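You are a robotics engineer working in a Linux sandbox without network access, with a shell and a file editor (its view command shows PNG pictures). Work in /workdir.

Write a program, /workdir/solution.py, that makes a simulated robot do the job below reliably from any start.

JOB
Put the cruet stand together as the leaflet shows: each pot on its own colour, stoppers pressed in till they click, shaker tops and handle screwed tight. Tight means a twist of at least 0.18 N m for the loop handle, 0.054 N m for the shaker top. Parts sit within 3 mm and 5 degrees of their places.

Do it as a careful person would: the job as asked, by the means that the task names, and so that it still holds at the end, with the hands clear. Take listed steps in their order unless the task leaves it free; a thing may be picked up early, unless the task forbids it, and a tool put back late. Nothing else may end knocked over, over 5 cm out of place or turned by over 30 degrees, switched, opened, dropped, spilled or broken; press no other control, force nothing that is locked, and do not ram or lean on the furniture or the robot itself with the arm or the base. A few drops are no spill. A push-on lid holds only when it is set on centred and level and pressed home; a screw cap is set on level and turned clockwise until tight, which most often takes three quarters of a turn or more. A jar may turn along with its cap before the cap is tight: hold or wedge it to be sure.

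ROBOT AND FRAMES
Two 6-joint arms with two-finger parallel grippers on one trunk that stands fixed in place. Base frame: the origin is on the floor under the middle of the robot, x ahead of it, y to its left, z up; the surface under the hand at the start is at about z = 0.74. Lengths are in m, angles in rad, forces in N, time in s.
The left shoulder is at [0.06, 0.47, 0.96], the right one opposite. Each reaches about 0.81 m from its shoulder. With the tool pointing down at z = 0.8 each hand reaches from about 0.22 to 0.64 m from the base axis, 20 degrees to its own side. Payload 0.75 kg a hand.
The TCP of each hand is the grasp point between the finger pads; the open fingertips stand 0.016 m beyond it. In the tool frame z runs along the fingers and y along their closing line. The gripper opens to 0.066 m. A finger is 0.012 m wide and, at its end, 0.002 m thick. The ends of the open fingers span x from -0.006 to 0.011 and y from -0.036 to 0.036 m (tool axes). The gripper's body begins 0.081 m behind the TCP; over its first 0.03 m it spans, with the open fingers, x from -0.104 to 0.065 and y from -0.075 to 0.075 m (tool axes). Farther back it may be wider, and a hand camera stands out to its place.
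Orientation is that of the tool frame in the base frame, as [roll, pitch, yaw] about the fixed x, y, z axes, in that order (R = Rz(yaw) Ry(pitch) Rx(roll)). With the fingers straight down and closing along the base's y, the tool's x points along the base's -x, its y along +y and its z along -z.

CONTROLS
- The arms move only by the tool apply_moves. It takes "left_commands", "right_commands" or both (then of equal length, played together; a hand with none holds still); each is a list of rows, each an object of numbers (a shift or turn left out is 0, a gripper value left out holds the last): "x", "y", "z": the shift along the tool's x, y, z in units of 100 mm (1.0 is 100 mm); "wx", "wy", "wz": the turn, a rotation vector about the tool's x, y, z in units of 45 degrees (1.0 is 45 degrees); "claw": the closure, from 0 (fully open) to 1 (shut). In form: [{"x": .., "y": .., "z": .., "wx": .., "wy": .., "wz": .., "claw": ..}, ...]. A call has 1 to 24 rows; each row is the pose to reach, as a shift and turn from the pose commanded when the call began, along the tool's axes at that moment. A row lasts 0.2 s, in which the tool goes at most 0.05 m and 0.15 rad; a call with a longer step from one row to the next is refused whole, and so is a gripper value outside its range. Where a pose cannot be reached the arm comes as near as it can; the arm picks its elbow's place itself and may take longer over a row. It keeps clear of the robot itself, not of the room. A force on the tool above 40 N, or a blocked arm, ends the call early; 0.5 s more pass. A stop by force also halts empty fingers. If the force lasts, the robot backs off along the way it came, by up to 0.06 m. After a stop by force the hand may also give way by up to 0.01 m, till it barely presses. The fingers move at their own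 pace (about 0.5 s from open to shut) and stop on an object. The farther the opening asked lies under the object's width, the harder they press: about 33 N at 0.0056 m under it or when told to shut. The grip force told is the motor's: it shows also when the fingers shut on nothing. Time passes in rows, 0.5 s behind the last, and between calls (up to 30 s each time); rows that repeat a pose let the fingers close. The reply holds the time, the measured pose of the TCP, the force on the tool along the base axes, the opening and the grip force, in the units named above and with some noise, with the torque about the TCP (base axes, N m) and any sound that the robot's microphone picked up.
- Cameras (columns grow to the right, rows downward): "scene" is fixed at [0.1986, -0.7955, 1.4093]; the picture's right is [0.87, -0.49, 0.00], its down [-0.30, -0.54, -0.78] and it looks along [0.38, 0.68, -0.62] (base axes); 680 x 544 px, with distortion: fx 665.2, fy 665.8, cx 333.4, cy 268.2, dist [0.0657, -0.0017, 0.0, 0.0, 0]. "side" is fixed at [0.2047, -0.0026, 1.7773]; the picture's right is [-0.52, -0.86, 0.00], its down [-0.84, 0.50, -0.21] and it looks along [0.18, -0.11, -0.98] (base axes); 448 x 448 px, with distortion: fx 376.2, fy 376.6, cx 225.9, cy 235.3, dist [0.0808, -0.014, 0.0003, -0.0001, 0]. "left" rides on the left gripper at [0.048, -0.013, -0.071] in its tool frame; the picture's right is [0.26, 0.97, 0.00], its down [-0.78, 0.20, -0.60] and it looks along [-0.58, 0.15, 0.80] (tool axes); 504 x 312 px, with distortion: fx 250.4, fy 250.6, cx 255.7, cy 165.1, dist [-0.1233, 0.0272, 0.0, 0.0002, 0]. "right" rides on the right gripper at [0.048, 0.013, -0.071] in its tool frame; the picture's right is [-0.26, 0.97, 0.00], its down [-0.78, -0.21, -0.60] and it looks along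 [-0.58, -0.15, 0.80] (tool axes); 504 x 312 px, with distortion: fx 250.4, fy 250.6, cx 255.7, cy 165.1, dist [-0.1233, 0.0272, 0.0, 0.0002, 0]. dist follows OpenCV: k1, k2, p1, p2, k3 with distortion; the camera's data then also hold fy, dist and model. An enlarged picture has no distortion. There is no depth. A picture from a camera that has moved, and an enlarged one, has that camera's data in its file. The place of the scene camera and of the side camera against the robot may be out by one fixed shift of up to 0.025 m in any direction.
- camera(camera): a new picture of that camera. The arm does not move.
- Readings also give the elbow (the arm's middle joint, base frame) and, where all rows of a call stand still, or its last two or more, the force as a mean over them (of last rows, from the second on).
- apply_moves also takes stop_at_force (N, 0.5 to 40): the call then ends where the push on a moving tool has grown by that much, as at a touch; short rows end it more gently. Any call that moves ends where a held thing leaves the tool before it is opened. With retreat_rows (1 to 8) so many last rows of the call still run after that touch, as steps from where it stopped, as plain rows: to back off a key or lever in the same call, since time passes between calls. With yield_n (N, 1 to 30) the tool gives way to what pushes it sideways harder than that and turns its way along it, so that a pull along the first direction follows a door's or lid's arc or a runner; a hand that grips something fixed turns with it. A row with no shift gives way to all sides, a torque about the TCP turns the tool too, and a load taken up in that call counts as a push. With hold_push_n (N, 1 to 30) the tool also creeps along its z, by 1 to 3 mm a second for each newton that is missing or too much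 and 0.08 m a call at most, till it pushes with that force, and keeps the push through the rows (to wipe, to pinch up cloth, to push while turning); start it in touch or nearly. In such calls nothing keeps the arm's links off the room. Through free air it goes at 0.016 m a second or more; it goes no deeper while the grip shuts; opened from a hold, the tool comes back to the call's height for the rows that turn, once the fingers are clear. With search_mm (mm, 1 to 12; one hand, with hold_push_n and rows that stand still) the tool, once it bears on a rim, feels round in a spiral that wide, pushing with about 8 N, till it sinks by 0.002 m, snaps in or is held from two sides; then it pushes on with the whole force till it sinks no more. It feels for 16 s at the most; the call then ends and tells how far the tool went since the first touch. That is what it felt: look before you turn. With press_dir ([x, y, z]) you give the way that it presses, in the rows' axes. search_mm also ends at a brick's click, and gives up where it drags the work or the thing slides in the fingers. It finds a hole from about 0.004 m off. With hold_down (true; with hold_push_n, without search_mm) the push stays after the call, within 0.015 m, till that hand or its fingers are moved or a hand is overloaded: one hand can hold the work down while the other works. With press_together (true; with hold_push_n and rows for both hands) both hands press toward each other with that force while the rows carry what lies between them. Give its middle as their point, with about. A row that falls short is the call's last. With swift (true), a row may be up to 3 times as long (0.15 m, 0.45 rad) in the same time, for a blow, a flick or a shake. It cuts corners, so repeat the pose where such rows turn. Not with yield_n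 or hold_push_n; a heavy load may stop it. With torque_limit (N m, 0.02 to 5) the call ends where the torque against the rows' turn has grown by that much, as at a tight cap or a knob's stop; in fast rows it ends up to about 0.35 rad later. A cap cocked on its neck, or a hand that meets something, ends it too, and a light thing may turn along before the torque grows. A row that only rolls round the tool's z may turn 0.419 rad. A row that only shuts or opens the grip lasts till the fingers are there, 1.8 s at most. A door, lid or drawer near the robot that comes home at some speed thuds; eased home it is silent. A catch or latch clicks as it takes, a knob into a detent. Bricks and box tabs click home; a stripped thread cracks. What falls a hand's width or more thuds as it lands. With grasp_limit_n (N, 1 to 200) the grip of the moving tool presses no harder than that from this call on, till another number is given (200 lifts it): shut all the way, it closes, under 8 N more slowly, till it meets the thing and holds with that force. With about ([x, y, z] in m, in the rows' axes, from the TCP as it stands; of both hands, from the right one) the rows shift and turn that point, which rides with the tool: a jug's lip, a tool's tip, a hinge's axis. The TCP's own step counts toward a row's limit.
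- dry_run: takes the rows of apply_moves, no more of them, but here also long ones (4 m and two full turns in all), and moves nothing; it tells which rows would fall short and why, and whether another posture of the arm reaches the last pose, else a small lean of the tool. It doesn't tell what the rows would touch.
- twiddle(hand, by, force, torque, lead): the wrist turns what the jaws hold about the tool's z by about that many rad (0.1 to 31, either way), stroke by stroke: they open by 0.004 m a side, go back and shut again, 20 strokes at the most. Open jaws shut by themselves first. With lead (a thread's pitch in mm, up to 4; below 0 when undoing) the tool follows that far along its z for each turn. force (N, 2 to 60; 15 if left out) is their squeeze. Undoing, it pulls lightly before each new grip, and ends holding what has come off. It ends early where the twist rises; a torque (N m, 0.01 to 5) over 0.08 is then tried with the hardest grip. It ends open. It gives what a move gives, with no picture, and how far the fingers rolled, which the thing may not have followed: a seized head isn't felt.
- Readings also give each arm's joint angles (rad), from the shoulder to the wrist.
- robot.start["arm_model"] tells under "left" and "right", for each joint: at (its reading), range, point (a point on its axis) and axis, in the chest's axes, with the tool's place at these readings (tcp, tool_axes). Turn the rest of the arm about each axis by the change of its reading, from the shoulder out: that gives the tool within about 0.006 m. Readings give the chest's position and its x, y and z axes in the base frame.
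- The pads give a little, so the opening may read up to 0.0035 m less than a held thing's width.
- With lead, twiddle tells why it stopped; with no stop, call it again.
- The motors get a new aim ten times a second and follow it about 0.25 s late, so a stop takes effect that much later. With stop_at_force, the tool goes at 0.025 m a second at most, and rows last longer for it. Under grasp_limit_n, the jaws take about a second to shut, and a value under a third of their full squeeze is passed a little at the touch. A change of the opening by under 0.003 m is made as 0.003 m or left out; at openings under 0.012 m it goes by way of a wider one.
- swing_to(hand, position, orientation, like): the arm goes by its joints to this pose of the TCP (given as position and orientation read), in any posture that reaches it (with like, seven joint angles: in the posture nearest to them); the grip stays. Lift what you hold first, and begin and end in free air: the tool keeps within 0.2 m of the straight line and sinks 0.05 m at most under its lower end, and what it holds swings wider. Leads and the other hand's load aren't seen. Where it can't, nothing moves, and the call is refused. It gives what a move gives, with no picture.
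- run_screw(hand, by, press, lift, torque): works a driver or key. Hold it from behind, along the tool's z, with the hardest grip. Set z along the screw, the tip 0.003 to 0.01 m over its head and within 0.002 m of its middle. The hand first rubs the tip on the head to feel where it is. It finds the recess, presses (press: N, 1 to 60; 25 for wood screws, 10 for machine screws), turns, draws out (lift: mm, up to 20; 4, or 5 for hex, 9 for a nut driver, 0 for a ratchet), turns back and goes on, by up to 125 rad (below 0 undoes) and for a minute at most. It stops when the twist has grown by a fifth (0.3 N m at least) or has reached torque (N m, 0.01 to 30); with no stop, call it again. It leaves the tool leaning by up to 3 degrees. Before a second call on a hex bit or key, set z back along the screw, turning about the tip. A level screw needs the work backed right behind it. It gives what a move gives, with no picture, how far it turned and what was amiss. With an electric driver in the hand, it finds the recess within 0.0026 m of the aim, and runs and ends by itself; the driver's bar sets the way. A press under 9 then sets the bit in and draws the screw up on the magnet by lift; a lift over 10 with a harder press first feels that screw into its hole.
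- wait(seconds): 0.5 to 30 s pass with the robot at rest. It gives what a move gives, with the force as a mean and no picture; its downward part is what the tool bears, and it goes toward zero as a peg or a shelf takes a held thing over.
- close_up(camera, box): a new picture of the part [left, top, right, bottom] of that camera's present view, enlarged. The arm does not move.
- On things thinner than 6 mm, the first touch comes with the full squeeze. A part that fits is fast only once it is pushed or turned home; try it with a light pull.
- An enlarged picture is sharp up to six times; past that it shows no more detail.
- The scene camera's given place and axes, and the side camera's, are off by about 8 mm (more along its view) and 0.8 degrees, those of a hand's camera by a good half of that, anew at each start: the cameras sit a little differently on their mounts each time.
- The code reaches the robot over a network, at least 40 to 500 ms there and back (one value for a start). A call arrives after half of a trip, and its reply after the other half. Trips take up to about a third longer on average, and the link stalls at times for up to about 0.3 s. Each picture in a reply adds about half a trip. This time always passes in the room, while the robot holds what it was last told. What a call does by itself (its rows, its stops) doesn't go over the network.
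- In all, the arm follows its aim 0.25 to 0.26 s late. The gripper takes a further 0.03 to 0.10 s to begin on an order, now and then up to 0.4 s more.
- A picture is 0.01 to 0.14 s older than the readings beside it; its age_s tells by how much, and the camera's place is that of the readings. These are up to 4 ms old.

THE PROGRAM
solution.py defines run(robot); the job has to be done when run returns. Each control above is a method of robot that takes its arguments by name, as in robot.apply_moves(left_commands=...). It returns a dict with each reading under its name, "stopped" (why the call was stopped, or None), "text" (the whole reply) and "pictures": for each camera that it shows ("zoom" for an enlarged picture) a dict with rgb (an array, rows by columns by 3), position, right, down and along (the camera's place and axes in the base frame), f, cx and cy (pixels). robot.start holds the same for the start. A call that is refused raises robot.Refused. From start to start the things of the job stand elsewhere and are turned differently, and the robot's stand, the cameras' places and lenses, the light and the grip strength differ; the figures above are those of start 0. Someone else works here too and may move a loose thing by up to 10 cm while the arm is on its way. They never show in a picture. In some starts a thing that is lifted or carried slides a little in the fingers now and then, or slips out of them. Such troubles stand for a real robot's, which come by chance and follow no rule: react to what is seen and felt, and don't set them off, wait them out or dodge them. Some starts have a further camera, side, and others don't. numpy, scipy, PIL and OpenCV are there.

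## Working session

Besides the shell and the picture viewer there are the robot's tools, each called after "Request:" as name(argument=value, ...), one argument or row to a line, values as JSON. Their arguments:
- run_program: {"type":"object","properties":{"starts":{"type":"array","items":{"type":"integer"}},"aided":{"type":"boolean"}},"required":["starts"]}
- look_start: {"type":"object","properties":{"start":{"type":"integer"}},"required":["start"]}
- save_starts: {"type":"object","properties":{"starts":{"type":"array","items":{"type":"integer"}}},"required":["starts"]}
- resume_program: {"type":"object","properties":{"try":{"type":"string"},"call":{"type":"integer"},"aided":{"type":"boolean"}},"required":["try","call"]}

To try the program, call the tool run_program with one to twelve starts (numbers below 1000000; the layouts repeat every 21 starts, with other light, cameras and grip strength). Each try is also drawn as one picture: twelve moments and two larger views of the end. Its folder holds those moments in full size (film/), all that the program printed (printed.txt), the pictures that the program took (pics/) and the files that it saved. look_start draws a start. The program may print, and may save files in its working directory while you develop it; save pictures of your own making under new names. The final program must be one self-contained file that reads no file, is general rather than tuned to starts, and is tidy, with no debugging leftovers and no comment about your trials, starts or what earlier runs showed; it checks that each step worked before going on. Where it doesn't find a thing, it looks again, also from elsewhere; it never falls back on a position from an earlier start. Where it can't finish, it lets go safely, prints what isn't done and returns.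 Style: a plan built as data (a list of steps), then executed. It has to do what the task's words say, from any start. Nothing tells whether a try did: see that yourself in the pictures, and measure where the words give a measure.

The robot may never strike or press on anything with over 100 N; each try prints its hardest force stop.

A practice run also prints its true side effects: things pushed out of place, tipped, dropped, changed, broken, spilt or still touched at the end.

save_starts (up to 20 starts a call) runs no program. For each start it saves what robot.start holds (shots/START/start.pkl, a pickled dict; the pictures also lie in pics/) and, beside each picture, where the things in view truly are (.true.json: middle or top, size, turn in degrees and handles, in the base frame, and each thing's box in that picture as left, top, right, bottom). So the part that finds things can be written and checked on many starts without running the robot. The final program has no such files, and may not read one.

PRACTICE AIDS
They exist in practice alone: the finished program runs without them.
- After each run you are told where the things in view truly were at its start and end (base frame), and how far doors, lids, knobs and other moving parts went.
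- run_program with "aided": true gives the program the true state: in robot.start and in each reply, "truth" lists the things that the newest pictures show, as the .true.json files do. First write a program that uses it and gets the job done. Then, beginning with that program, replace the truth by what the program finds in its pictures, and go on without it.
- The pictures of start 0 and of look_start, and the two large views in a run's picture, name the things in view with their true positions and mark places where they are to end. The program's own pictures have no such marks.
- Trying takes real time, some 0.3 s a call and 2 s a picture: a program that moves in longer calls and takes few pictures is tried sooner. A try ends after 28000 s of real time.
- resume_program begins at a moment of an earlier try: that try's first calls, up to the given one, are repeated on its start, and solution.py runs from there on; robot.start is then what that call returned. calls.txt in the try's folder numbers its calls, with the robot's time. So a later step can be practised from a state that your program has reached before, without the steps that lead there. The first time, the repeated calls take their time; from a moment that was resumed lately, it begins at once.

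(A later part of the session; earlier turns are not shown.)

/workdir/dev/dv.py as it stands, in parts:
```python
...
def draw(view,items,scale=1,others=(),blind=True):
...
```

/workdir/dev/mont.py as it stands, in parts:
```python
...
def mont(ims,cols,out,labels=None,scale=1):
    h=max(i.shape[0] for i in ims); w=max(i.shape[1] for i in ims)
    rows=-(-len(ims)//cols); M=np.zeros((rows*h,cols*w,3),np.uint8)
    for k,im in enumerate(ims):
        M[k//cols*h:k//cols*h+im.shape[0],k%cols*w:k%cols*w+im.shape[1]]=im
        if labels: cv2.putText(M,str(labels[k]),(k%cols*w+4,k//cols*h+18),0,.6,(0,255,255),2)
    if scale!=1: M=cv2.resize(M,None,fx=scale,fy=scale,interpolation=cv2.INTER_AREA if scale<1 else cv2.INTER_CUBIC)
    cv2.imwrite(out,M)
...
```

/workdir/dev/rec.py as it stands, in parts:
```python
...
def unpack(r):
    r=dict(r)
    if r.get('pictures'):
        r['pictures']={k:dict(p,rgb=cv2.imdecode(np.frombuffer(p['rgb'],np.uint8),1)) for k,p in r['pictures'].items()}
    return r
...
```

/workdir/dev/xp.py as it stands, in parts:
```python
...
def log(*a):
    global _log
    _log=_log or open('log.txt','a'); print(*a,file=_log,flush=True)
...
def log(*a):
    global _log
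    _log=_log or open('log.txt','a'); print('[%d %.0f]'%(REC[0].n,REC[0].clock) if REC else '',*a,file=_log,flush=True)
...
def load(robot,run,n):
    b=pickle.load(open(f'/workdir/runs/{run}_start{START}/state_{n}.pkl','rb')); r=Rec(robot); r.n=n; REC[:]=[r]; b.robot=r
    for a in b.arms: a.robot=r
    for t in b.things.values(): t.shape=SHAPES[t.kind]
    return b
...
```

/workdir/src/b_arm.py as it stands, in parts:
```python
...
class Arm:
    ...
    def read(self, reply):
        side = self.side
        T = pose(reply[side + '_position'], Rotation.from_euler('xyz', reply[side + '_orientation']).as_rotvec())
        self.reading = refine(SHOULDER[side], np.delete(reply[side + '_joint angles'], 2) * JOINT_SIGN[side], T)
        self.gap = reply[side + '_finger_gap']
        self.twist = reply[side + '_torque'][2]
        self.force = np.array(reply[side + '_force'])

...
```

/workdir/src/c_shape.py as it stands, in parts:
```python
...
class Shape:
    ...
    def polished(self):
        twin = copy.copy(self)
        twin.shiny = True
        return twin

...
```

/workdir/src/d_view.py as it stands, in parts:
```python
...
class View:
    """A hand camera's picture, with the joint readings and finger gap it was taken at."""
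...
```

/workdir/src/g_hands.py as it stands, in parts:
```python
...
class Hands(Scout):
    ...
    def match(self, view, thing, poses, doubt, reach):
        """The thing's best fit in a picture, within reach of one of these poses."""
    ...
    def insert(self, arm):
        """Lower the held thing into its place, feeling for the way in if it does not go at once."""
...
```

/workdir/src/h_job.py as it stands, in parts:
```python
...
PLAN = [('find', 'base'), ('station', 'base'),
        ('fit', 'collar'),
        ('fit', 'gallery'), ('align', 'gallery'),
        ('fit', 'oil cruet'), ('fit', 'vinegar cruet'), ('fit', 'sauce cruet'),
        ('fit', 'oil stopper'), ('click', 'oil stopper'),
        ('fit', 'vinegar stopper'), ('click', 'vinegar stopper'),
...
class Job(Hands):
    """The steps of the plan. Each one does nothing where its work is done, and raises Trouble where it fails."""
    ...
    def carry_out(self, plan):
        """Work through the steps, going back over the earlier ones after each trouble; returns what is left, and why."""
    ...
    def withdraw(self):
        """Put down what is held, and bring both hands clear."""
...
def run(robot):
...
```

```bash
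cd /workdir && sed -n 60,120p dev/xp.py; cat dev/dv.py dev/calls.py dev/simplot.py dev/show.py; df -h /workdir | tail -1; du -sh runs
```

```text
    for a in b.arms: a.robot=r
    for t in b.things.values(): t.shape=shapes[t.name]
def load(robot,run,n):
    b=pickle.load(open(f'/workdir/runs/{run}_start{START}/state_{n}.pkl','rb')); r=Rec(robot); r.n=n; REC[:]=[r]; b.robot=r
    for a in b.arms: a.robot=r
    for t in b.things.values(): t.shape=SHAPES[t.kind]
    return b
def truth_bench(robot,cls=Hands):
    r=Rec(robot); REC[:]=[r]; b=cls(r); tr=layout_truth(START); b.truth=tr
    calibrate(b,tpose(tr['base']))
    for n,t in tr.items():
        if n in b.things and n!='base' and t['tilt']==0: b.things[n].pose=tpose(t)
    b.obstacles+=[rod((780,y,740),(860,y,940),25) for y in range(-500,500,40)]
    return b
def retruth(b,name):
    r=b.robot.camera(camera='scene'); T={NAMES.get(t['name'],t['name']):t for t in r['truth']}
    log('truth',name,T.get(name) and [T[name][k] for k in ('centre','yaw','tilt')])
    return T.get(name)
def lying(t,kind):
    mid={'stopper':17.5,'handle':71}[kind]
    return pose(t['centre'])@spin(EZ,(t['yaw']-90)*DEG)@spin(EY,t['tilt']*DEG)@pose((0,0,-mid*MM))
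def said(a): return [x for x in a.reply['text'].split('\n') if not x.startswith(('left','right','chest','clock','stopped'))]
def hover(b,arm,seat,entry,host):
    thing=arm.load; width=GRIP[thing.kind][1]*MM; turns=spin(EZ,AZIMUTHS)
    cost=burden(arm,seat@turns@np.linalg.inv(arm.hold),width+.006,b.solids()); seat=seat@turns[cost.argmin()]
    b.go(arm,arm.solve(raised(seat@np.linalg.inv(arm.hold),entry+.03))); arm.line(raised(seat@np.linalg.inv(arm.hold),entry+.012)); b.in_hand(arm)
    fit=b.measure(arm,host,np.array([.003,.003,.001,.015,.015,.02 if host.kind=='base' else .001]),4*MM)
    if fit.support>.4: seat,host.pose=fit.pose@np.linalg.inv(host.pose)@seat,fit.pose
    goal=seat@np.linalg.inv(arm.hold); arm.line(raised(goal,entry+.005)); log('hover',cost.min(),arm.settle(raised(goal,entry+.003),arm.hold[:3,3])*1e3); return seat
def steps(arm,seat,hs):
    goal=seat@np.linalg.inv(arm.hold)
    for h in hs:
        arm.line(raised(goal,h*MM),step=.004,pressed=True); log('   cmd',h,(arm.tool@arm.hold-seat)[:3,3]*1e3,arm.force,said(arm))

SEATS={'collar':('base','base',(0,0,12),62),'gallery':('base','base',(0,0,42),32),'liner':('crock','crock',(0,0,10),42),'lid':('liner','liner',(0,0,44.6),6.4),
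 'first top':('salt shaker','salt shaker',(0,0,58),3),'second top':('pepper shaker','pepper shaker',(0,0,58),3),'handle':('base','base',(0,0,68),6)}
def seats(b):
    for n,t in b.things.items():
        if t.kind in('cruet','shaker','crock'): h=('base','gallery',np.add(around(WELLS.index(t.colour)),(0,0,12)),37.5)
        elif t.kind=='stopper': h=(n.replace('stopper','cruet'),)*2+((0,0,98),10)
        elif n in SEATS: h=SEATS[n]
        else: continue
        t.host,t.guide,t.socket,t.entry=b.things[h[0]],b.things[h[1]],np.array(h[2])*MM,h[3]*MM
def free_table(self,radius):
    g=np.stack(np.meshgrid(np.arange(.3+radius,.62,.015),np.arange(-.42,.25,.015),TABLE),-1).reshape(-1,3); return g
Hands.free_table=free_table
_follow=Arm.follow
def follow(self,path,*a,**k):
    q0,s0=self.reading,self.slack.copy(); out=_follow(self,path,*a,**k)
    if hasattr(self.robot,'note'): self.robot.note('move',side=self.side,q0=q0,s0=s0,sent=self.sent,s1=self.slack.copy(),q1=self.reading,pressed=k.get('pressed',False),load=self.load and self.load.name,n=len(np.reshape(path,(-1,6))))
    return out
Arm.follow=follow
import sys; sys.path[:0]=['/workdir/src','/workdir/dev']
from d_view import *; import rec; from mont import mont
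np.set_printoptions(precision=2,suppress=True,linewidth=220)
RUNS={s:f'009_start{s}' if s<32 else f'010_start{s}' for s in range(21,42)}
def dataset(s):
    L=rec.read(RUNS[s]); st=L[0][2]; arms={h:Arm(type('R',(),dict(start=st)),h) for h in SHOULDER}; rig=Rig(list(arms.values())); out={'survey':[],'cal':[]}
    for i,l in enumerate(L):
        if l[0]=='note' and l[1]['tag'] in out:
            n=l[1]; pics=[list(rec.unpack(m[2])['pictures'].values())[0] for m in L[i+1:i+(6 if n['tag']=='survey' else 3)]]
            a=arms[n['side']]; a.reading=n['q']; a.gap=n['gap']; out[n['tag']].append([View(p,a) for p in pics])
    truth={}
    for l in L:
        for t in l[2].get('truth',[]): truth[(t['name'],round(t['centre'][0],2),round(t['centre'][1],2))]=t
    return rig,out,list(truth.values())
def draw(view,items,scale=1,others=(),blind=True):
    im=view.rgb[:,:,::-1].copy()
    if blind: im[cv2.morphologyEx(view.blind,cv2.MORPH_GRADIENT,np.ones((2,2)))>0]=(0,200,255)
    im=cv2.resize(im,None,fx=scale,fy=scale,interpolation=cv2.INTER_CUBIC)
    for shape,T in items:
        P,_=view.outline(shape,T,others)
        for u in (view.project(carry(T,P))+.5)*scale-.5:
            if abs(u).max()<1e4: cv2.circle(im,tuple(int(round(a*8)) for a in u),6,(255,0,255),-1,cv2.LINE_AA,3)
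    return im
def closeups(run):
    L=rec.read(run); st=rec.unpack(L[0][2]); out=[]
    for i,l in enumerate(L):
        if l[0]=='note' and l[1]['tag']=='close':
            n=l[1]; a=Arm(type('R',(),dict(start=st)),n['side']); a.errors=n['errors']+(run[:3]=='011')*.0007*np.eye(15)[8]; a.reading=n['q']; a.gap=n['gap']
            out.append((n['name'],View(rec.unpack(L[i+1][2])['pictures']['zoom'],a)))
    return out
def fitto(im,w=400):
    k=w/max(im.shape[:2]); return cv2.resize(im,None,fx=k,fy=k,interpolation=cv2.INTER_AREA if k<1 else cv2.INTER_CUBIC)
from dv import *
L=[l for l in rec.read(sys.argv[1]) if l[0]!='note']; n0=int(sys.argv[4]) if len(sys.argv)>4 else 0
for i in range(int(sys.argv[2]),int(sys.argv[3])):
    if i-n0>=len(L): break
    name,k,r=L[i-n0]
    if name in('close_up','camera'): continue
    h='left' if 'left_commands' in k or k.get('hand')=='left' else 'right'; rows=k.get(h+'_commands',[{}]); last=rows[-1]
    print(i,name[:5],h[0],len(rows),np.array([last.get(c,0) for c in 'xyz'])*100,'wz %.0f'%(last.get('wz',0)*45),{a:b for a,b in k.items() if 'comm' not in a},'p',np.array(r[h+'_position'])*1e3,'F',r[h+'_force'],'M',r[h+'_torque'],'g %.1f'%(r[h+'_finger_gap']*1e3),r['stopped'] or '',[x for x in r['text'].split('\n') if not x.startswith(('left','right','chest','clock','stopped'))])
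from sim import *; from mont import mont
COL={'green':(0,160,0),'brown':(30,70,130),'red':(0,0,220),'yellow':(0,200,220),'blue':(200,60,0),'white':(180,180,180),'black':(0,0,0),'metal':(130,110,110),'wood':(80,150,200)}
def plot(b):
    im=np.full((560,900,3),255,np.uint8); px=lambda p:(int(450-p[1]*1000),int(560-(p[0]-.2)*1000))
    for p in b.table(0): cv2.circle(im,px(p),0,(200,200,200))
    for a in b.arms: cv2.circle(im,px(a.shoulder),580,(255,200,200))
    for t in b.standing():
        for p in carry(t.pose,t.shape.points)[::3]: cv2.circle(im,px(p),0,COL[t.colour])
        cv2.putText(im,t.name[:9],px(t.middle),0,.4,(0,0,0))
    return im
if __name__=='__main__':
    ns=[int(n) for n in sys.argv[1:]]; mont([plot(sim(n)) for n in ns],2,'tmp/m.png',ns,scale=.9)
"""show.py S name... : crops of the best survey views with found outlines"""
from sv import *; import xp; from f_scout import *
def crop(v,shape,T,items,size=300,pad=1.25):
    c=carry(T,shape.middle[None]); r=max(shape.radius*pad,.03)/v.pixel(c[0]); u=v.project(c)[0]; k=size/(2*r)
    M=np.array([[k,0,size/2-k*u[0]],[0,k,size/2-k*u[1]]]); im=cv2.warpAffine(v.rgb[:,:,::-1].copy(),M,(size,size),flags=cv2.INTER_CUBIC)
    for sh,P in items:
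        for p in v.project(carry(P,v.outline(sh,P)[0]))@M[:,:2].T+M[:,2]: cv2.circle(im,tuple(int(round(a*8)) for a in p),5,(255,0,255),-1,cv2.LINE_AA,3)
    return im
def best(views,shape,T,n=1):
    m=[v.merit(carry(T,shape.skin)).mean() for v in views]; return [views[k] for k in np.argsort(m)[::-1][:n]]
if __name__=='__main__':
    ims=[];lab=[]
    for s in map(int,sys.argv[1].split(',')):
        rig,D,truth=survey(s); views=[vs[i] for vs in D['survey'] for i in (0,1,3)]; P=pickle.load(open(f'tmp/det_{s}.pkl','rb'))
        for n,k,c in KIT:
            if any(a in n for a in sys.argv[2].split(',')) and P[n][0] is not None:
                for v in best(views,SHAPES[k],P[n][0],int(sys.argv[3])): ims.append(crop(v,SHAPES[k],P[n][0],[(SHAPES[k],P[n][0])],int(sys.argv[4]))); lab.append('%d %s'%(s,n))
    mont(ims,1500//int(sys.argv[4]),'tmp/m.png',lab)
/dev/vda        252G  4.0G   78G   5% /
2.1G	runs
```

```bash
cd /workdir && cat > dev/harness.py <<'EOF'
"""dev wrapper of the job: logging, recording, checkpoints"""
import sys,os; sys.path[:0]=['/workdir/src','/workdir/dev']
from h_job import *; from rec import Rec
import pickle,time,traceback
np.set_printoptions(precision=2,suppress=True,linewidth=260)
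START=int(os.getcwd().split('start')[-1].split('_')[0]) if 'start' in os.getcwd() else -1
REC=[]; _f=[]
def _log(*a):
    _f or _f.append(open('log.txt','a')); print('[%d %.0f]'%(REC[0].n,REC[0].clock),*a,file=_f[0],flush=True)
def _strip(b,r):
    b.robot=r
    for a in b.arms: a.robot=r
    for t in b.things.values(): t.shape=SHAPES[t.kind] if r else None
def checkpoint(b):
    r=b.robot; _strip(b,None)
    try: pickle.dump(b,open(f'state_{r.n}.pkl','wb'))
    finally: _strip(b,r)
def restore(run,n,robot=None):
    import glob
    b=pickle.load(open(glob.glob(f'/workdir/runs/{run}/state_{n}.pkl')[0],'rb')); _strip(b,robot or type('R',(),dict(Refused=KeyError,n=0,note=lambda *a,**k:0))); return b
Job.checkpoint=checkpoint
def main(robot,resume=None,plan=PLAN,before=None):
    r=Rec(robot); REC[:]=[r]; LOG[:]=[_log]; t0=time.time()
    if resume: r.n=resume[1]; job=restore(f'{resume[0]}_start{START}',resume[1],r)
    else: job=Job(r)
    try:
        before and before(job)
        left,trouble=job.carry_out(plan); job.withdraw()
        print('LEFT %s because %s'%(left[0],trouble) if left else 'DONE','calls',r.n,'clock %.0f real %.0f'%(r.clock,time.time()-t0))
    except Exception:
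        log(traceback.format_exc()); print(traceback.format_exc()[-500:])
    for l in open('log.txt'):
        if 'TROUBLE' in l: print(l.strip()[:130])
EOF
cat > dev/build.py <<'EOF'
"""build.py [dev] : write solution.py"""
import sys,glob,re
if sys.argv[1:]==['dev']:
    open('/workdir/solution.py','w').write("import sys; sys.path[:0]=['/workdir/dev']\nimport harness\ndef run(robot): harness.main(robot)\n"); sys.exit()
out=[]
for f in sorted(glob.glob('/workdir/src/*.py')):
    s=open(f).read()
    s=re.sub(r'LOG = \[\]\n\n\ndef log\(\*a\):\n.*\n','',s)
    keep=[l for l in s.split('\n') if not re.match(r'from [a-z]_\w+ import \*',l) and not l.strip().startswith('log(') and not l.rstrip().endswith('# dev')]
    out.append('\n'.join(keep).strip('\n'))
s='\n\n\n'.join(out)+'\n'
s=re.sub(r'\n{4,}','\n\n\n',s); s=re.sub(r'\n{3,}(?= +(def|@))','\n\n',s)
open(sys.argv[1] if sys.argv[1:] else '/workdir/solution.py','w').write(s); print(len(s.split('\n')),'lines')
EOF
cat > dev/fits.py <<'EOF'
"""fits.py run sel... : montage of logged fits; sel = name part, or call range a:b"""
from dv import *; from f_bench import KIT
KINDS={n:k for n,k,c in KIT}
def fits(run):
    L=rec.read(run); out=[]; pics={}; n=0
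    for l in L:
        if l[0]=='note':
            if l[1]['tag']=='fit': out.append(l[1])
        elif l[0]!='start' and 'refused' not in l[2]:
            n+=1
            if l[2].get('pictures') and l[0] in('close_up','camera'): pics[n]=l[2]
    n0=0
    if out and out[0]['pic'] not in pics:
        import glob; n0=int(open(glob.glob(f'/workdir/runs/{run}/log.txt')[0]).read().split('RESUME ')[1].split()[0])
    return [(f,pics[f['pic']-n0]) for f in out]
def view_of(n,pic):
    p=list(rec.unpack(pic)['pictures'].values())[0]; a=Arm.__new__(Arm); a.robot=None; a.side=n['side']; a.errors=n['errors']; a.reading=n['q']; a.gap=n['gap']; a.told_mount=n['told']
    return View(p,a,n['q'])
def select(F,sel):
    idx=[]
    for s in sel:
        if s[0].isdigit():
            a,b=(s.split(':')*2)[:2]; idx+=[i for i,(n,p) in enumerate(F) if int(a)<=n['pic']<=int(b)]
        else: idx+=[i for i,(n,p) in enumerate(F) if s in n['name']]
    return idx
if __name__=='__main__':
    ims=[];lab=[]; F=None
    for arg in sys.argv[1:]:
        if re:=__import__('re').match(r'\d{3}_',arg): run=arg; F=fits(run); continue
        for i in select(F,[arg]):
            n,pic=F[i]; v=view_of(n,pic); sh=SHAPES[KINDS[n['name']]]; sh=sh.polished() if n.get('shiny') else sh
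            ims.append(draw(v,[(sh,n['pose'])],1,[(SHAPES[k],T) for k,T in n['others']])); lab.append('%s %d %s'%(run[9:],n['pic'],n['name']))
    ims=ims[:16]; mont(ims,2 if len(ims)<5 else 3 if len(ims)<10 else 4,'tmp/m.png',lab,scale=1 if len(ims)<10 else .78)
EOF
python3 - <<'EOF'
import sys; sys.path.insert(0,'/workdir/dev'); from ed import *
sub('/workdir/dev/harness.py',"if resume: r.n=resume[1]; job","if resume: r.n=resume[1]; log('RESUME',r.n); job")
EOF
cat dev/mont.py; python3 dev/build.py tmp/final.py && python3 -c "import ast;ast.parse(open('tmp/final.py').read())" && grep -n "log(\|# dev" tmp/final.py; python3 dev/build.py dev; cat solution.py
```

```text
import cv2,numpy as np,sys,glob
def mont(ims,cols,out,labels=None,scale=1):
    h=max(i.shape[0] for i in ims); w=max(i.shape[1] for i in ims)
    rows=-(-len(ims)//cols); M=np.zeros((rows*h,cols*w,3),np.uint8)
    for k,im in enumerate(ims):
        M[k//cols*h:k//cols*h+im.shape[0],k%cols*w:k%cols*w+im.shape[1]]=im
        if labels: cv2.putText(M,str(labels[k]),(k%cols*w+4,k//cols*h+18),0,.6,(0,255,255),2)
    if scale!=1: M=cv2.resize(M,None,fx=scale,fy=scale,interpolation=cv2.INTER_AREA if scale<1 else cv2.INTER_CUBIC)
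    cv2.imwrite(out,M)
if __name__=='__main__':
    cols=int(sys.argv[1]); fs=sys.argv[2:]
    mont([cv2.imread(f) for f in fs],cols,'/workdir/tmp/m.png',[f.split('/')[-1][:-4] for f in fs])
2041 lines
543:            return cv2.transform(np.log(cv2.GaussianBlur(self.rgb.astype(np.float32), (0, 0), 0.6) + 20), mix)
549:        soft = np.log(cv2.GaussianBlur(self.rgb.astype(np.float32), (0, 0), self.focal[0] / 160) + 12)
748:            steps = np.round(4 * np.log(points[:, 2].clip(6 * MM) + 0.012))
import sys; sys.path[:0]=['/workdir/dev']
import harness
def run(robot): harness.main(robot)
```

Request:
run_program(
  starts=[21,22,26,28],
)

```text
start 21: the program ran to its end; ended at 1934 s after 1427 calls; force stops 0; side effects: none; picture: runs/024_start21/film.png
truly, at the start (base frame, m): cruet base middle [0.631, -0.092, 0.777], turned 91.0 degrees; spacer collar middle [0.356, -0.363, 0.755], turned -88.0 degrees; ring gallery middle [0.549, 0.096, 0.75], turned 93.0 degrees; oil cruet middle [0.598, -0.263, 0.794], turned -116.0 degrees; vinegar cruet middle [0.577, -0.342, 0.794], turned -126.0 degrees; sauce cruet middle [0.711, -0.421, 0.794], turned -6.0 degrees; salt shaker middle [0.634, -0.421, 0.77], turned 70.0 degrees; mustard crock middle [0.494, -0.359, 0.766], turned -59.0 degrees; mustard liner middle [0.421, -0.42, 0.765], turned 39.0 degrees; mustard lid middle [0.528, -0.423, 0.753], turned -69.0 degrees; pepper shaker middle [0.691, -0.294, 0.77], turned 60.0 degrees; loop handle middle [0.306, -0.06, 0.747], turned 34.0 degrees; oil stopper middle [0.364, 0.24, 0.75], turned 133.0 degrees; vinegar stopper middle [0.291, 0.032, 0.75], turned -155.0 degrees; sauce stopper middle [0.307, 0.184, 0.75], turned -41.0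 degrees; shaker top middle [0.443, -0.28, 0.75], turned 12.0 degrees
truly, at the end (base frame, m): cruet base middle [0.443, -0.165, 0.777], turned 86.0 degrees; spacer collar middle [0.442, -0.166, 0.767], turned 97.0 degrees; ring gallery middle [0.441, -0.165, 0.792], turned 85.0 degrees; oil cruet middle [0.411, -0.212, 0.806], turned -140.0 degrees; vinegar cruet middle [0.387, -0.162, 0.806], turned -120.0 degrees; sauce cruet middle [0.417, -0.115, 0.806], turned -2.0 degrees; salt shaker middle [0.467, -0.217, 0.782], turned 163.0 degrees; mustard crock middle [0.499, -0.169, 0.778], turned -144.0 degrees; mustard liner middle [0.498, -0.168, 0.787], turned 154.0 degrees; mustard lid middle [0.498, -0.168, 0.819], turned -72.0 degrees; pepper shaker middle [0.474, -0.12, 0.782], turned 126.0 degrees; loop handle middle [0.443, -0.166, 0.874], turned 162.0 degrees; oil stopper middle [0.411, -0.212, 0.867], turned 79.0 degrees; vinegar stopper middle [0.387, -0.162, 0.867], turned 121.0 degrees; sauce stopper middle [0.417, -0.115, 0.867], turned 141.0 degrees; shaker top middle [0.467, -0.217, 0.814], turned -168.0 degrees
DONE calls 1427 clock 1934 real 2619
[290 423] TROUBLE Trouble('the collar does not go in')
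[309 451] TROUBLE Lost('the collar is not where it was expected')
[334 487] TROUBLE Lost('the collar is not where it was expected')
[1342 1810] TROUBLE Trouble('the handle is not screwed tight')
[1372 1858] TROUBLE Trouble('the handle is not screwed tight')
[1395 1891] TROUBLE Trouble('the fingers have no hold on the handle')

start 22: the program ran to its end; ended at 652 s after 447 calls; force stops 0; side effects: none; picture: runs/024_start22/film.png
truly, at the start (base frame, m): cruet base middle [0.552, -0.024, 0.777], turned -75.0 degrees; spacer collar middle [0.455, 0.113, 0.755], turned -2.0 degrees; ring gallery middle [0.659, 0.179, 0.75], turned -90.0 degrees; oil cruet middle [0.499, -0.181, 0.794], turned 132.0 degrees; vinegar cruet middle [0.605, -0.198, 0.794], turned 43.0 degrees; sauce cruet middle [0.53, -0.259, 0.794], turned 140.0 degrees; salt shaker middle [0.401, -0.268, 0.77], turned 61.0 degrees; mustard crock middle [0.412, -0.132, 0.766], turned -5.0 degrees; mustard liner middle [0.351, -0.202, 0.765], turned 72.0 degrees; mustard lid middle [0.484, -0.336, 0.753], turned 170.0 degrees; pepper shaker middle [0.637, -0.286, 0.77], turned 17.0 degrees; loop handle middle [0.356, 0.114, 0.75], turned 6.0 degrees; oil stopper middle [0.441, 0.23, 0.75], turned -157.0 degrees; vinegar stopper middle [0.306, 0.086, 0.75], turned -111.0 degrees; sauce stopper middle [0.54, 0.257, 0.75], turned -13.0 degrees; shaker top middle [0.357, -0.121, 0.75], turned 92.0 degrees
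truly, at the end (base frame, m): cruet base middle [0.478, -0.12, 0.777], turned -39.0 degrees; spacer collar middle [0.477, -0.119, 0.767], turned -45.0 degrees; ring gallery middle [0.479, -0.118, 0.792], turned -38.0 degrees; oil cruet middle [0.457, -0.067, 0.806], turned 118.0 degrees; vinegar cruet middle [0.512, -0.075, 0.806], turned -8.0 degrees; sauce cruet middle [0.534, -0.128, 0.806], turned 150.0 degrees; salt shaker middle [0.401, -0.268, 0.77], turned 61.0 degrees; mustard crock middle [0.394, -0.22, 0.766], turned -104.0 degrees; mustard liner middle [0.351, -0.202, 0.765], turned 72.0 degrees; mustard lid middle [0.484, -0.336, 0.753], turned 170.0 degrees; pepper shaker middle [0.637, -0.286, 0.77], turned 17.0 degrees; loop handle middle [0.356, 0.114, 0.75], turned 6.0 degrees; oil stopper middle [0.435, 0.241, 0.75], turned 177.0 degrees; vinegar stopper middle [0.306, 0.086, 0.75], turned -111.0 degrees; sauce stopper middle [0.54, 0.257, 0.75], turned -13.0 degrees; shaker top middle [0.357, -0.121, 0.75], turned 92.0 degrees
LEFT ('fit', 'oil stopper') because no hand can take the oil stopper and move it as it has to be moved calls 447 clock 652 real 707
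[386 558] TROUBLE Lost('the oil stopper is not where it was expected')
[419 612] TROUBLE Lost('the oil stopper is not where it was expected')
[434 634] TROUBLE Trouble('no hand can take the oil stopper and move it as it has to be moved')
[438 640] TROUBLE Trouble('no hand can take the oil stopper and move it as it has to be moved')
[442 644] TROUBLE Trouble('no hand can take the oil stopper and move it as it has to be moved')

start 26: the program ran to its end; ended at 1525 s after 1009 calls; force stops 0; side effects: none; picture: runs/024_start26/film.png
truly, at the start (base frame, m): cruet base middle [0.494, 0.034, 0.777], turned -91.0 degrees; spacer collar middle [0.306, 0.084, 0.755], turned 179.0 degrees; ring gallery middle [0.587, 0.26, 0.75], turned -102.0 degrees; oil cruet middle [0.641, -0.108, 0.794], turned 158.0 degrees; vinegar cruet middle [0.564, -0.142, 0.794], turned -77.0 degrees; sauce cruet middle [0.647, -0.191, 0.794], turned 19.0 degrees; salt shaker middle [0.642, 0.084, 0.77], turned -63.0 degrees; mustard crock middle [0.509, -0.244, 0.766], turned 58.0 degrees; mustard liner middle [0.467, -0.158, 0.765], turned -109.0 degrees; mustard lid middle [0.407, -0.27, 0.753], turned -159.0 degrees; pepper shaker middle [0.408, -0.202, 0.77], turned 170.0 degrees; loop handle middle [0.35, 0.04, 0.748], turned -56.0 degrees; oil stopper middle [0.451, 0.313, 0.75], turned -91.0 degrees; vinegar stopper middle [0.432, 0.248, 0.75], turned -94.0 degrees; sauce stopper middle [0.312, -0.201, 0.75], turned 123.0 degrees; shaker top middle [0.318, -0.284, 0.75], turned 54.0 degrees
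truly, at the end (base frame, m): cruet base middle [0.386, -0.041, 0.777], turned -65.0 degrees; spacer collar middle [0.386, -0.041, 0.767], turned -151.0 degrees; ring gallery middle [0.388, -0.041, 0.792], turned -64.0 degrees; oil cruet middle [0.39, 0.015, 0.806], turned -154.0 degrees; vinegar cruet middle [0.436, -0.016, 0.806], turned 14.0 degrees; sauce cruet middle [0.433, -0.072, 0.806], turned 54.0 degrees; salt shaker middle [0.622, 0.092, 0.77], turned -63.0 degrees; mustard crock middle [0.509, -0.244, 0.766], turned 58.0 degrees; mustard liner middle [0.467, -0.158, 0.765], turned -109.0 degrees; mustard lid middle [0.407, -0.27, 0.753], turned -159.0 degrees; pepper shaker middle [0.408, -0.202, 0.77], turned 170.0 degrees; loop handle middle [0.456, 0.172, 0.748], turned -45.0 degrees; oil stopper middle [0.39, 0.015, 0.867], turned -169.0 degrees; vinegar stopper middle [0.436, -0.016, 0.867], turned 69.0 degrees; sauce stopper middle [0.433, -0.072, 0.867], turned 149.0 degrees; shaker top middle [0.318, -0.284, 0.75], turned 54.0 degrees
LEFT ('fit', 'salt shaker') because the second top is nowhere to be seen calls 1009 clock 1525 real 1676
[732 1071] TROUBLE Trouble('the salt shaker does not go in')
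[748 1090] TROUBLE Lost('the salt shaker is not where it was expected')
[840 1252] TROUBLE Trouble('the second top is nowhere to be seen')
[922 1381] TROUBLE Trouble('the second top is nowhere to be seen')
[1004 1516] TROUBLE Trouble('the second top is nowhere to be seen')

start 28: the program ran to its end; ended at 1902 s after 1232 calls; force stops 0; side effects: none; picture: runs/024_start28/film.png
truly, at the start (base frame, m): cruet base middle [0.54, -0.02, 0.777], turned -90.0 degrees; spacer collar middle [0.438, -0.178, 0.755], turned -127.0 degrees; ring gallery middle [0.631, 0.197, 0.75], turned 2.0 degrees; oil cruet middle [0.598, -0.227, 0.794], turned -52.0 degrees; vinegar cruet middle [0.445, -0.268, 0.794], turned 70.0 degrees; sauce cruet middle [0.689, -0.104, 0.794], turned -125.0 degrees; salt shaker middle [0.337, -0.149, 0.77], turned 64.0 degrees; mustard crock middle [0.343, -0.229, 0.766], turned 112.0 degrees; mustard liner middle [0.585, -0.154, 0.765], turned -89.0 degrees; mustard lid middle [0.651, -0.324, 0.753], turned 68.0 degrees; pepper shaker middle [0.352, -0.31, 0.77], turned -172.0 degrees; loop handle middle [0.442, 0.168, 0.753], turned 126.0 degrees; oil stopper middle [0.36, -0.017, 0.75], turned 169.0 degrees; vinegar stopper middle [0.315, 0.0, 0.75], turned -172.0 degrees; sauce stopper middle [0.497, 0.272, 0.75], turned -127.0 degrees; shaker top middle [0.314, 0.194, 0.75], turned -37.0 degrees
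truly, at the end (base frame, m): cruet base middle [0.452, -0.13, 0.777], turned -110.0 degrees; spacer collar middle [0.452, -0.13, 0.767], turned -164.0 degrees; ring gallery middle [0.453, -0.131, 0.792], turned -110.0 degrees; oil cruet middle [0.495, -0.094, 0.806], turned -32.0 degrees; vinegar cruet middle [0.504, -0.149, 0.806], turned -171.0 degrees; sauce cruet middle [0.462, -0.185, 0.806], turned -79.0 degrees; salt shaker middle [0.442, -0.076, 0.782], turned -48.0 degrees; mustard crock middle [0.343, -0.229, 0.766], turned 112.0 degrees; mustard liner middle [0.585, -0.154, 0.765], turned -89.0 degrees; mustard lid middle [0.651, -0.324, 0.753], turned 68.0 degrees; pepper shaker middle [0.409, -0.167, 0.782], turned 127.0 degrees; loop handle middle [0.442, 0.168, 0.753], turned 126.0 degrees; oil stopper middle [0.495, -0.094, 0.867], turned -16.0 degrees; vinegar stopper middle [0.504, -0.149, 0.867], turned -85.0 degrees; sauce stopper middle [0.462, -0.185, 0.867], turned 145.0 degrees; shaker top middle [0.314, 0.194, 0.75], turned -37.0 degrees
LEFT ('fit', 'second top') because the second top is not where it was expected calls 1232 clock 1902 real 2017
[413 611] TROUBLE Lost('the vinegar cruet is not where it was expected')
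[517 773] TROUBLE Lost('the oil stopper is not where it was expected')
[549 838] TROUBLE Lost('the oil stopper is not where it was expected')
[636 1015] TROUBLE Trouble('the oil stopper is nowhere to be seen')
[1011 1551] TROUBLE Lost('the second top is not where it was expected')
[1094 1681] TROUBLE Lost('the second top is not where it was expected')
[1122 1722] TROUBLE Lost('the second top is not where it was expected')
[1198 1849] TROUBLE Trouble('the second top is nowhere to be seen')
[1226 1892] TROUBLE Lost('the second top is not where it was expected')
```

```bash
cd /workdir; cut -c1-230 runs/024_start21/log.txt | head -150
```

```text
[58 65] base 0.16 0.14 0.13 0.08 0.08 0.08 0.08 0.08
[61 72] base 0.29 0.06 0.05 0.05 0.05 0.04 0.03 0.03
[84 116] base 0.27 0.05 0.04 0.04 0.04 0.03 0.03 0.03
[102 148] calibrate [0.76 0.74 0.72 0.75 0.74 0.71 0.82 0.77 0.74 0.75 0.8  0.74] [2.19 5.59 0.5  2.24 0.13 4.46 2.28 3.73 0.87 2.93 3.32 3.45] [ 0.63 -0.09  0.74] [ 1.2  -0.14 -0.36 -3.83 -1.63 -3.88 -8.89  3.9  -0.96  1.03  0.99
[102 148]   found rest 0.71 [364.38  68.52 759.43] 0
[102 148]   found gallery 0.56 [551.13  96.65 749.86] 0
[102 148]   found vinegar cruet 0.53 [ 577.34 -342.2   794.25] 0
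[102 148]   found sauce cruet 0.48 [ 711.34 -422.57  793.91] 0
[102 148]   found oil cruet 0.45 [ 598.86 -263.67  794.02] 0
[102 148]   found crock 0.73 [ 494.4  -360.07  766.61] 0
[102 148]   found salt shaker 0.61 [ 634.93 -422.79  770.71] 0
[102 148]   found lid 0.61 [ 528.51 -423.79  754.27] 1
[102 148]   found pepper shaker 0.57 [ 691.8  -295.76  770.57] 1
[102 148]   found collar 0.56 [ 355.48 -363.96  755.28] 1
[102 148]   found first top 0.52 [ 443.22 -279.8   750.28] 0
[102 148]   found liner 0.52 [ 421.34 -421.71  765.86] 0
[102 148]   found second top 0.47 [ 514.64 -247.16  750.61] 0
[102 148]   found handle 0.46 [305.78 -58.42 747.71] 93
[102 148]   found vinegar stopper 0.59 [291.29  32.42 749.77] 92
[102 148]   found sauce stopper 0.58 [306.94 184.53 749.73] 92
[102 148]   found oil stopper 0.57 [363.16 240.79 749.8 ] 93
[102 148] search 0 missing [] doubtful []
[102 148] == station base
[102 148] berth [ 0.63 -0.09  0.74] [ 0.44 -0.16  0.74] cost 3.7 ['second top']
[102 148] plan second top direct inf pick 0.2 put 0.0
[102 148]   staged 4.0 [ 0.36 -0.29  0.74]
[107 187] measure second top sup 0.71 share 1.00  [ 0.2  -1.07  0.46] [-0.09 -0.08 -0.13]
[109 188] review
[112 193] take second top right miss [-0.86 -0.75 -1.7 ] gap 34.3 of 52 at [-0.21  1.27  9.82] tilt 10 q [  28.   44.   83.   -8.   45. -135.] [-2.3 -1.8  2. ]
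[117 202] in_hand second top sup 0.70 share 0.83  [-1.72  0.72  0.92] [-0.35 -0.69  0.09] | sup 0.70 share 0.83  [-1.72  0.72  0.94] [-0.35 -0.69  0.09] |
[125 211] measure second top sup 0.69 share 1.00 P [-0.07  0.71 -0.08] [-0.26  0.07 -0.01]
[125 211] drag cost 1.4
[130 221] measure base sup 0.77 share 0.64  [ 0.11 -1.16  0.24] [-0.07  0.13  0.14]
[132 222] review
[135 226] take base right miss [ 1.1  -0.26 -0.6 ] gap 7.6 of 24 at [ 1.31 -0.24  9.91] tilt 40 q [  38.   62.   50.  -30.   35. -134.] [-9.3 -5.2  3.8]
[137 233]   drag [-6.25  6.14  5.09] [ 8.1  3.5 -2.7] 7.6
[138 234]   drag [-0.28  2.55  5.46] [ 3.7 -2.2 -2. ] 7.6
[154 265] base 0.4 0.18 0.07 0.07 0.06 0.05 0.05 0.05
[154 265] find_base 0.6661560596775924 [ 0.45 -0.16  0.74] 176.97258124366098
[154 265] == fit collar
[154 265] plan collar direct 0.4 pick 0.1 put 0.2
[158 270] measure collar sup 0.69 share 1.00  [-0.52  0.17 -0.15] [-0.05 -0.05  0.33]
[160 272] review first top 0.63/1.0 liner 0.81/0.7
[163 276] take collar right miss [-0.05 -0.31  0.89] gap 18.9 of 36 at [ 1.65 -0.03  7.69] tilt 20 q [ 23.  31. 110.  -7.  59. -13.] [2.4 0.9 5.8]
[167 284] in_hand collar sup 0.68 share 0.32  [-1.73 -2.38  1.89] [-0.08 -0.64  0.01] | sup 0.58 share 0.29  [-2.36 -6.37 -1.15] [ 2.56 -3.15 -0.01] |
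[169 285] measure base sup 0.77 share 0.51  [ 1.05 -0.87 -0.58] [ 0.1  -0.03 -0.11]
[173 291]     push 3 [-1.19  1.34  4.95] [2.1 5.  2.4]
[173 291] probe [0. 0. 0.] miss [ 0.48 -0.13 -2.36] at [-1.65  1.45 -3.06] [2.1 5.  2.4]
[182 300]     push 3 [1.8  3.27 8.55] [5.1 5.7 2.5]
[182 300] probe [2.2 0.  0. ] miss [-0.57 -0.48  0.17] at [4.79 4.02 0.6 ] [5.1 5.7 2.5]
[191 309] probe [-2.2  0.   0. ] miss [-0.85 -0.11  2.14] at [-1.    1.58 -6.56] [-3.3 -3.2  6.6]
[192 310]   down [-0.65  2.03 54.73] [-11.2  -8.   21.7]
[198 317]     push 3 [-0.96  0.54  7.54] [1.2 2.5 2. ]
[198 317] probe [1.1  1.91 0.  ] miss [-0.34  0.05 -2.66] at [ 0.34  2.48 -0.44] [1.2 2.5 2. ]
[205 325]     push 3 [1.85 2.76 9.33] [5.1 4.  5.3]
[205 325] probe [-1.1  -1.91  0.  ] miss [-0.08 -0.09  0.67] at [1.03 1.18 1.35] [5.1 4.  5.3]
[215 335] probe [-1.1   1.91  0.  ] miss [-0.44  0.26 -0.67] at [-1.12  2.07 -7.24] [-1.   0.4  2.1]
[216 336]   down [-0.82  2.19 54.37] [-7.5 -7.7 19.5]
[223 344]     push 3 [1.26 1.63 9.85] [2.2 4.1 3.5]
[223 344] probe [ 1.1  -1.91  0.  ] miss [-0.57  0.02 -1.78] at [ 3.02 -0.26  1.84] [2.2 4.1 3.5]
[228 349] in_hand collar sup 0.39 share 0.44  [-3.22  4.8   0.98] [-1.73  1.4  -0.12] | sup 0.31 share 0.29  [ 3.75  3.8  -1.42] [ 5.14 -6.18 -0.07] |
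[232 358] in_hand collar sup 0.60 share 0.44  [ 0.21 -2.67 -2.25] [-0.4  -0.33 -0.41] | sup 0.79 share 0.45  [ -3.97  -3.52 -11.83] [ 5.85 -7.18 -1.46] |
[232 358]   SLID
[235 361] in_hand collar sup 0.59 share 0.39  [-2.45  3.35  1.78] [ 1.32 -2.02 -0.07] | sup 0.61 share 0.47  [4.15 1.67 3.28] [-7.56  8.25  0.22] |
[237 363] measure base sup 0.74 share 0.43  [-0.36  0.28 -0.59] [ 0.02 -0.01 -0.54]
[242 369] probe [0. 0. 0.] miss [0.89 0.22 1.74] at [-1.81 -0.34 -6.97] [-1.5  0.3  4.4]
[243 370]   down [ 1.54  1.24 54.76] [-5.2 -4.9 16.2]
[248 376] probe [3.5 0.  0. ] miss [ 0.61 -0.56 -1.35] at [ 3.26  0.99 -7.86] [-0.1  0.9  1.2]
[250 378]   down [ 5.22  1.54 41.92] [-4.8 -3.4 12.2]
[256 385] probe [-3.5  0.   0. ] miss [ 0.53 -0.1  -2.01] at [-4.19  0.14 -7.35] [-1.3  0.   2.5]
[257 386]   down [-0.4   1.75 53.91] [-8.2 -4.7 16.7]
[263 392] probe [1.75 3.03 0.  ] miss [-0.7   0.31 -2.04] at [ 2.3   2.62 -8.66] [-0.1 -1.6  2. ]
[264 394]   down [ 5.7   3.79 53.04] [-4.9 -0.8 14.9]
[270 400] probe [-1.75 -3.03  0.  ] miss [ 0.52 -0.32 -1.19] at [-0.8  -3.28 -8.25] [1.1 1.4 2.7]
[272 402]   down [ 0.91 -2.36 41.44] [-11.9  -9.3  20.6]
[279 410] probe [-1.75  3.03  0.  ] miss [ 0.1  -0.05 -1.71] at [-2.56  2.72 -8.28] [0.5 0.  0.8]
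[281 413]   down [ 1.85  7.23 38.75] [0.1 4.2 6.5]
[287 420] probe [ 1.75 -3.03  0.  ] miss [0.19 0.38 1.19] at [ 3.34 -2.9  -9.59] [-0.1  0.4  0.9]
[288 421]   down [ 7.66 -2.71 49.95] [-2.2 -4.2 13.9]
[290 423] TROUBLE Trouble('the collar does not go in')
[298 436] in_hand collar sup 0.46 share 0.45  [-0.64  0.62 -0.06] [ 1.11 -2.43 -0.09] | sup 0.62 share 0.52  [-4.05  6.3   3.51] [-7.63  9.09  0.25] |
[298 436]   SLID
[301 442] in_hand collar sup 0.63 share 0.52  [-0.46  0.87 -1.32] [ 0.87 -1.56 -0.22] | sup 0.72 share 0.50  [ 0.11  1.95 -3.73] [ 2.42 -3.63 -0.11] |
[301 442]   SLID
[309 451] measure collar sup 0.11 share 1.00  [ 5.86 -2.43 -0.18] [-0.71  0.42 -0.09]
[309 451] TROUBLE Lost('the collar is not where it was expected')
[313 455] search 0 missing ['collar'] doubtful []
[323 471]   found collar 0.67 [ 370.8  -343.89  754.86] 0
[323 471] search 1 missing [] doubtful []
[323 471] plan collar direct 1.0 pick 0.1 put 0.2
[327 479] measure collar sup 0.74 share 1.00  [-1.18 -1.18  0.04] [-0.05 -0.07  0.14]
[329 480] review second top 0.74/0.8 crock 0.90/0.7
[332 484] take collar right miss [ 0.1  -0.17 -0.03] gap 0.0 of 36 at [ 0.59 -0.59  6.63] tilt 30 q [ 36.  34. 109. -28.  59. -35.] [-1.5 -1.1  1.2]
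[334 487] TROUBLE Lost('the collar is not where it was expected')
[338 491] search 0 missing ['collar'] doubtful []
[350 511]   found collar 0.46 [ 317.99 -352.48  754.85] 0
[350 511] search 1 missing [] doubtful []
[350 511] plan collar direct 0.8 pick 0.1 put 0.2
[354 519] measure collar sup 0.80 share 1.00  [ 0.86 -0.76  0.36] [0.1  0.07 0.01]
[356 521] review second top 0.59/1.0
[359 525] take collar right miss [-0.27 -0.61 -0.86] gap 18.8 of 36 at [1.78 0.37 8.98] tilt 10 q [  19.   20.  128.   12.   39. -141.] [ 0.  -0.8  3.5]
[364 534] in_hand collar sup 0.80 share 0.35  [-0.78  1.61 -0.1 ] [-0.07 -0.27 -0.28] | sup 0.51 share 0.26  [-5.15  2.55  3.06] [-11.39 -20.03  -0.02] |
[366 536] measure base sup 0.42 share 0.57  [-8.28 -3.73 -0.2 ] [ 0.02 -0.    0.01]
[372 542]     push 3 [1.   0.51 7.29] [2.8 0.5 7. ]
[372 542] probe [0. 0. 0.] miss [-0.35  0.57 -0.22] at [ 1.69 -0.09 -0.72] [2.8 0.5 7. ]
[381 552]     push 3 [0.86 0.27 7.25] [-0.5 -0.8  4.6]
[381 552] probe [2.2 0.  0. ] miss [-0.21 -0.16  2.19] at [ 3.28  0.5  -0.74] [-0.5 -0.8  4.6]
[388 559]     push 3 [-0.11  0.66  6.68] [ 2.4 -0.1  6.5]
[388 559] probe [-2.2  0.   0. ] miss [-0.25 -0.9   0.47] at [-1.78  1.62 -1.32] [ 2.4 -0.1  6.5]
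[396 567]     push 3 [0.75 0.12 6.02] [-0.3  0.4  4.6]
[396 567] probe [1.1  1.91 0.  ] miss [-0.79  0.56  0.76] at [ 2.85  1.51 -1.99] [-0.3  0.4  4.6]
[402 574] probe [-1.1  -1.91  0.  ] miss [ 0.66 -0.45  0.08] at [-1.83 -2.47 -8.46] [0.4 1.1 1.6]
[406 578]   down [-1.64 -2.42 -1.65] [-3.  -1.   3.7]
[412 584] measure collar sup 0.71 share 0.88  [-3.03 -2.84  0.17] [0.24 0.19 1.49]
[412 584] sits collar [-2.97 -2.89  0.17] 0.3
[412 584] == fit gallery
[412 584] plan gallery direct inf pick 0.5 put 0.1
[412 584]   staged 7.0 [0.49 0.02 0.74]
[417 595] measure gallery sup 0.61 share 0.76  [-0.48  0.95  0.39] [-0.    0.04 -0.01]
[419 597] review
[425 604] take gallery left miss [-0.13  1.11 -0.52] gap 21.0 of 37 at [0.17 0.57 8.95] tilt 30 q [ -33.   52.   70.  -22.   32. -140.] [-3.3  2.8  1.1]
[429 608] in_hand gallery sup 0.65 share 0.55  [-0.31 -0.93  0.99] [-0.01  0.09 -0.28] | sup 0.66 share 0.55  [-0.27 -0.96  1.01] [-0.04  0.07 -0.32] |
[437 617] measure gallery sup 0.61 share 0.74  [-0.09  0.39  0.01] [-0.27  0.05 -0.33]
[437 617] plan gallery direct 2.7 pick 0.5 put 0.1
[442 630] measure gallery sup 0.61 share 0.77  [ 0.52 -0.93  0.33] [ 0.   -0.05 -0.33]
[444 632] review
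[450 638] take gallery right miss [-0.49 -0.49  0.67] gap 21.6 of 37 at [ 0.99 -0.2   8.  ] tilt 30 q [ 43.  62.  50.  21.  44. 139.] [-1.8 -3.3  1.4]
[454 644] in_hand gallery sup 0.67 share 0.50  [ 1.23 -0.87 -0.02] [-0.16 -0.03  0.  ] | sup 0.67 share 0.50  [ 1.18 -0.89 -0.08] [-0.18 -0.   -0.06] |
[456 645] measure base sup 0.66 share 0.37  [-1.37 -3.47 -0.6 ] [ 0.06  0.05 -0.29]
[462 652] probe [0. 0. 0.] miss [0.52 0.67 1.48] at [ 1.18 -0.95 -7.61] [ 0.5  0.7 -0.6]
[464 655]   down [ 1.44 -0.26  1.3 ] [ 0.5 -1.3  0.5]
[470 660] measure gallery sup 0.69 share 0.76  [0.28 0.55 0.39] [-0.55  0.01  0.49]
[470 660] sits gallery [0.29 0.65 0.39] 0.6
[470 660] == align gallery
[470 660] align -0.4905756029350068
[470 660] == fit oil cruet
[470 660] plan oil cruet direct 0.5 pick 0.1 put 0.0
[474 668] measure oil cruet sup 0.77 share 1.00  [-0.4   1.59  0.02] [-0.1  -0.24  0.1 ]
[476 670] review pepper shaker 0.69/0.7
[480 675] take oil cruet right miss [ 0.18 -0.46  0.05] gap 20.9 of 38 at [ 1.19 -0.32  8.16] tilt 10 q [21. 48. 56. -0. 66.  1.] [ 2.4 -0.5  6.5]
[484 680] in_hand oil cruet sup 0.81 share 0.66  [-0.92 -0.49  0.41] [-1.09 -0.32  0.11] | sup 0.54 share 0.67  [4.   0.12 0.9 ] [ 1.02 -3.52 -0.91] |
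[486 682] measure gallery sup 0.63 share 0.53  [-0.99  0.84  0.02] [-0.01 -0.01 -0.  ]
[491 688]     push 3 [ 0.28 -1.48  2.54] [-0.2 -0.2 -0.2]
[491 688] probe [0. 0. 0.] miss [-0.62 -0.38 -2.77] at [ 0.44 -1.85 -5.46] [-0.2 -0.2 -0.2]
[494 691]   down [1.43 0.63 1.82] [ 0.3 -1.4  0.3]
[500 697] measure oil cruet sup 0.82 share 0.78  [-0.59  0.33  0.19] [-0.09 -0.34 -0.83]
[500 697] sits oil cruet [-0.33  0.12  0.19] 0.4
[500 697] == fit vinegar cruet
[500 697] plan vinegar cruet direct 0.2 pick 0.1 put 0.0
[504 703] measure vinegar cruet sup 0.75 share 0.96  [-0.67  0.06  0.13] [-0.14 -0.23  0.03]
```

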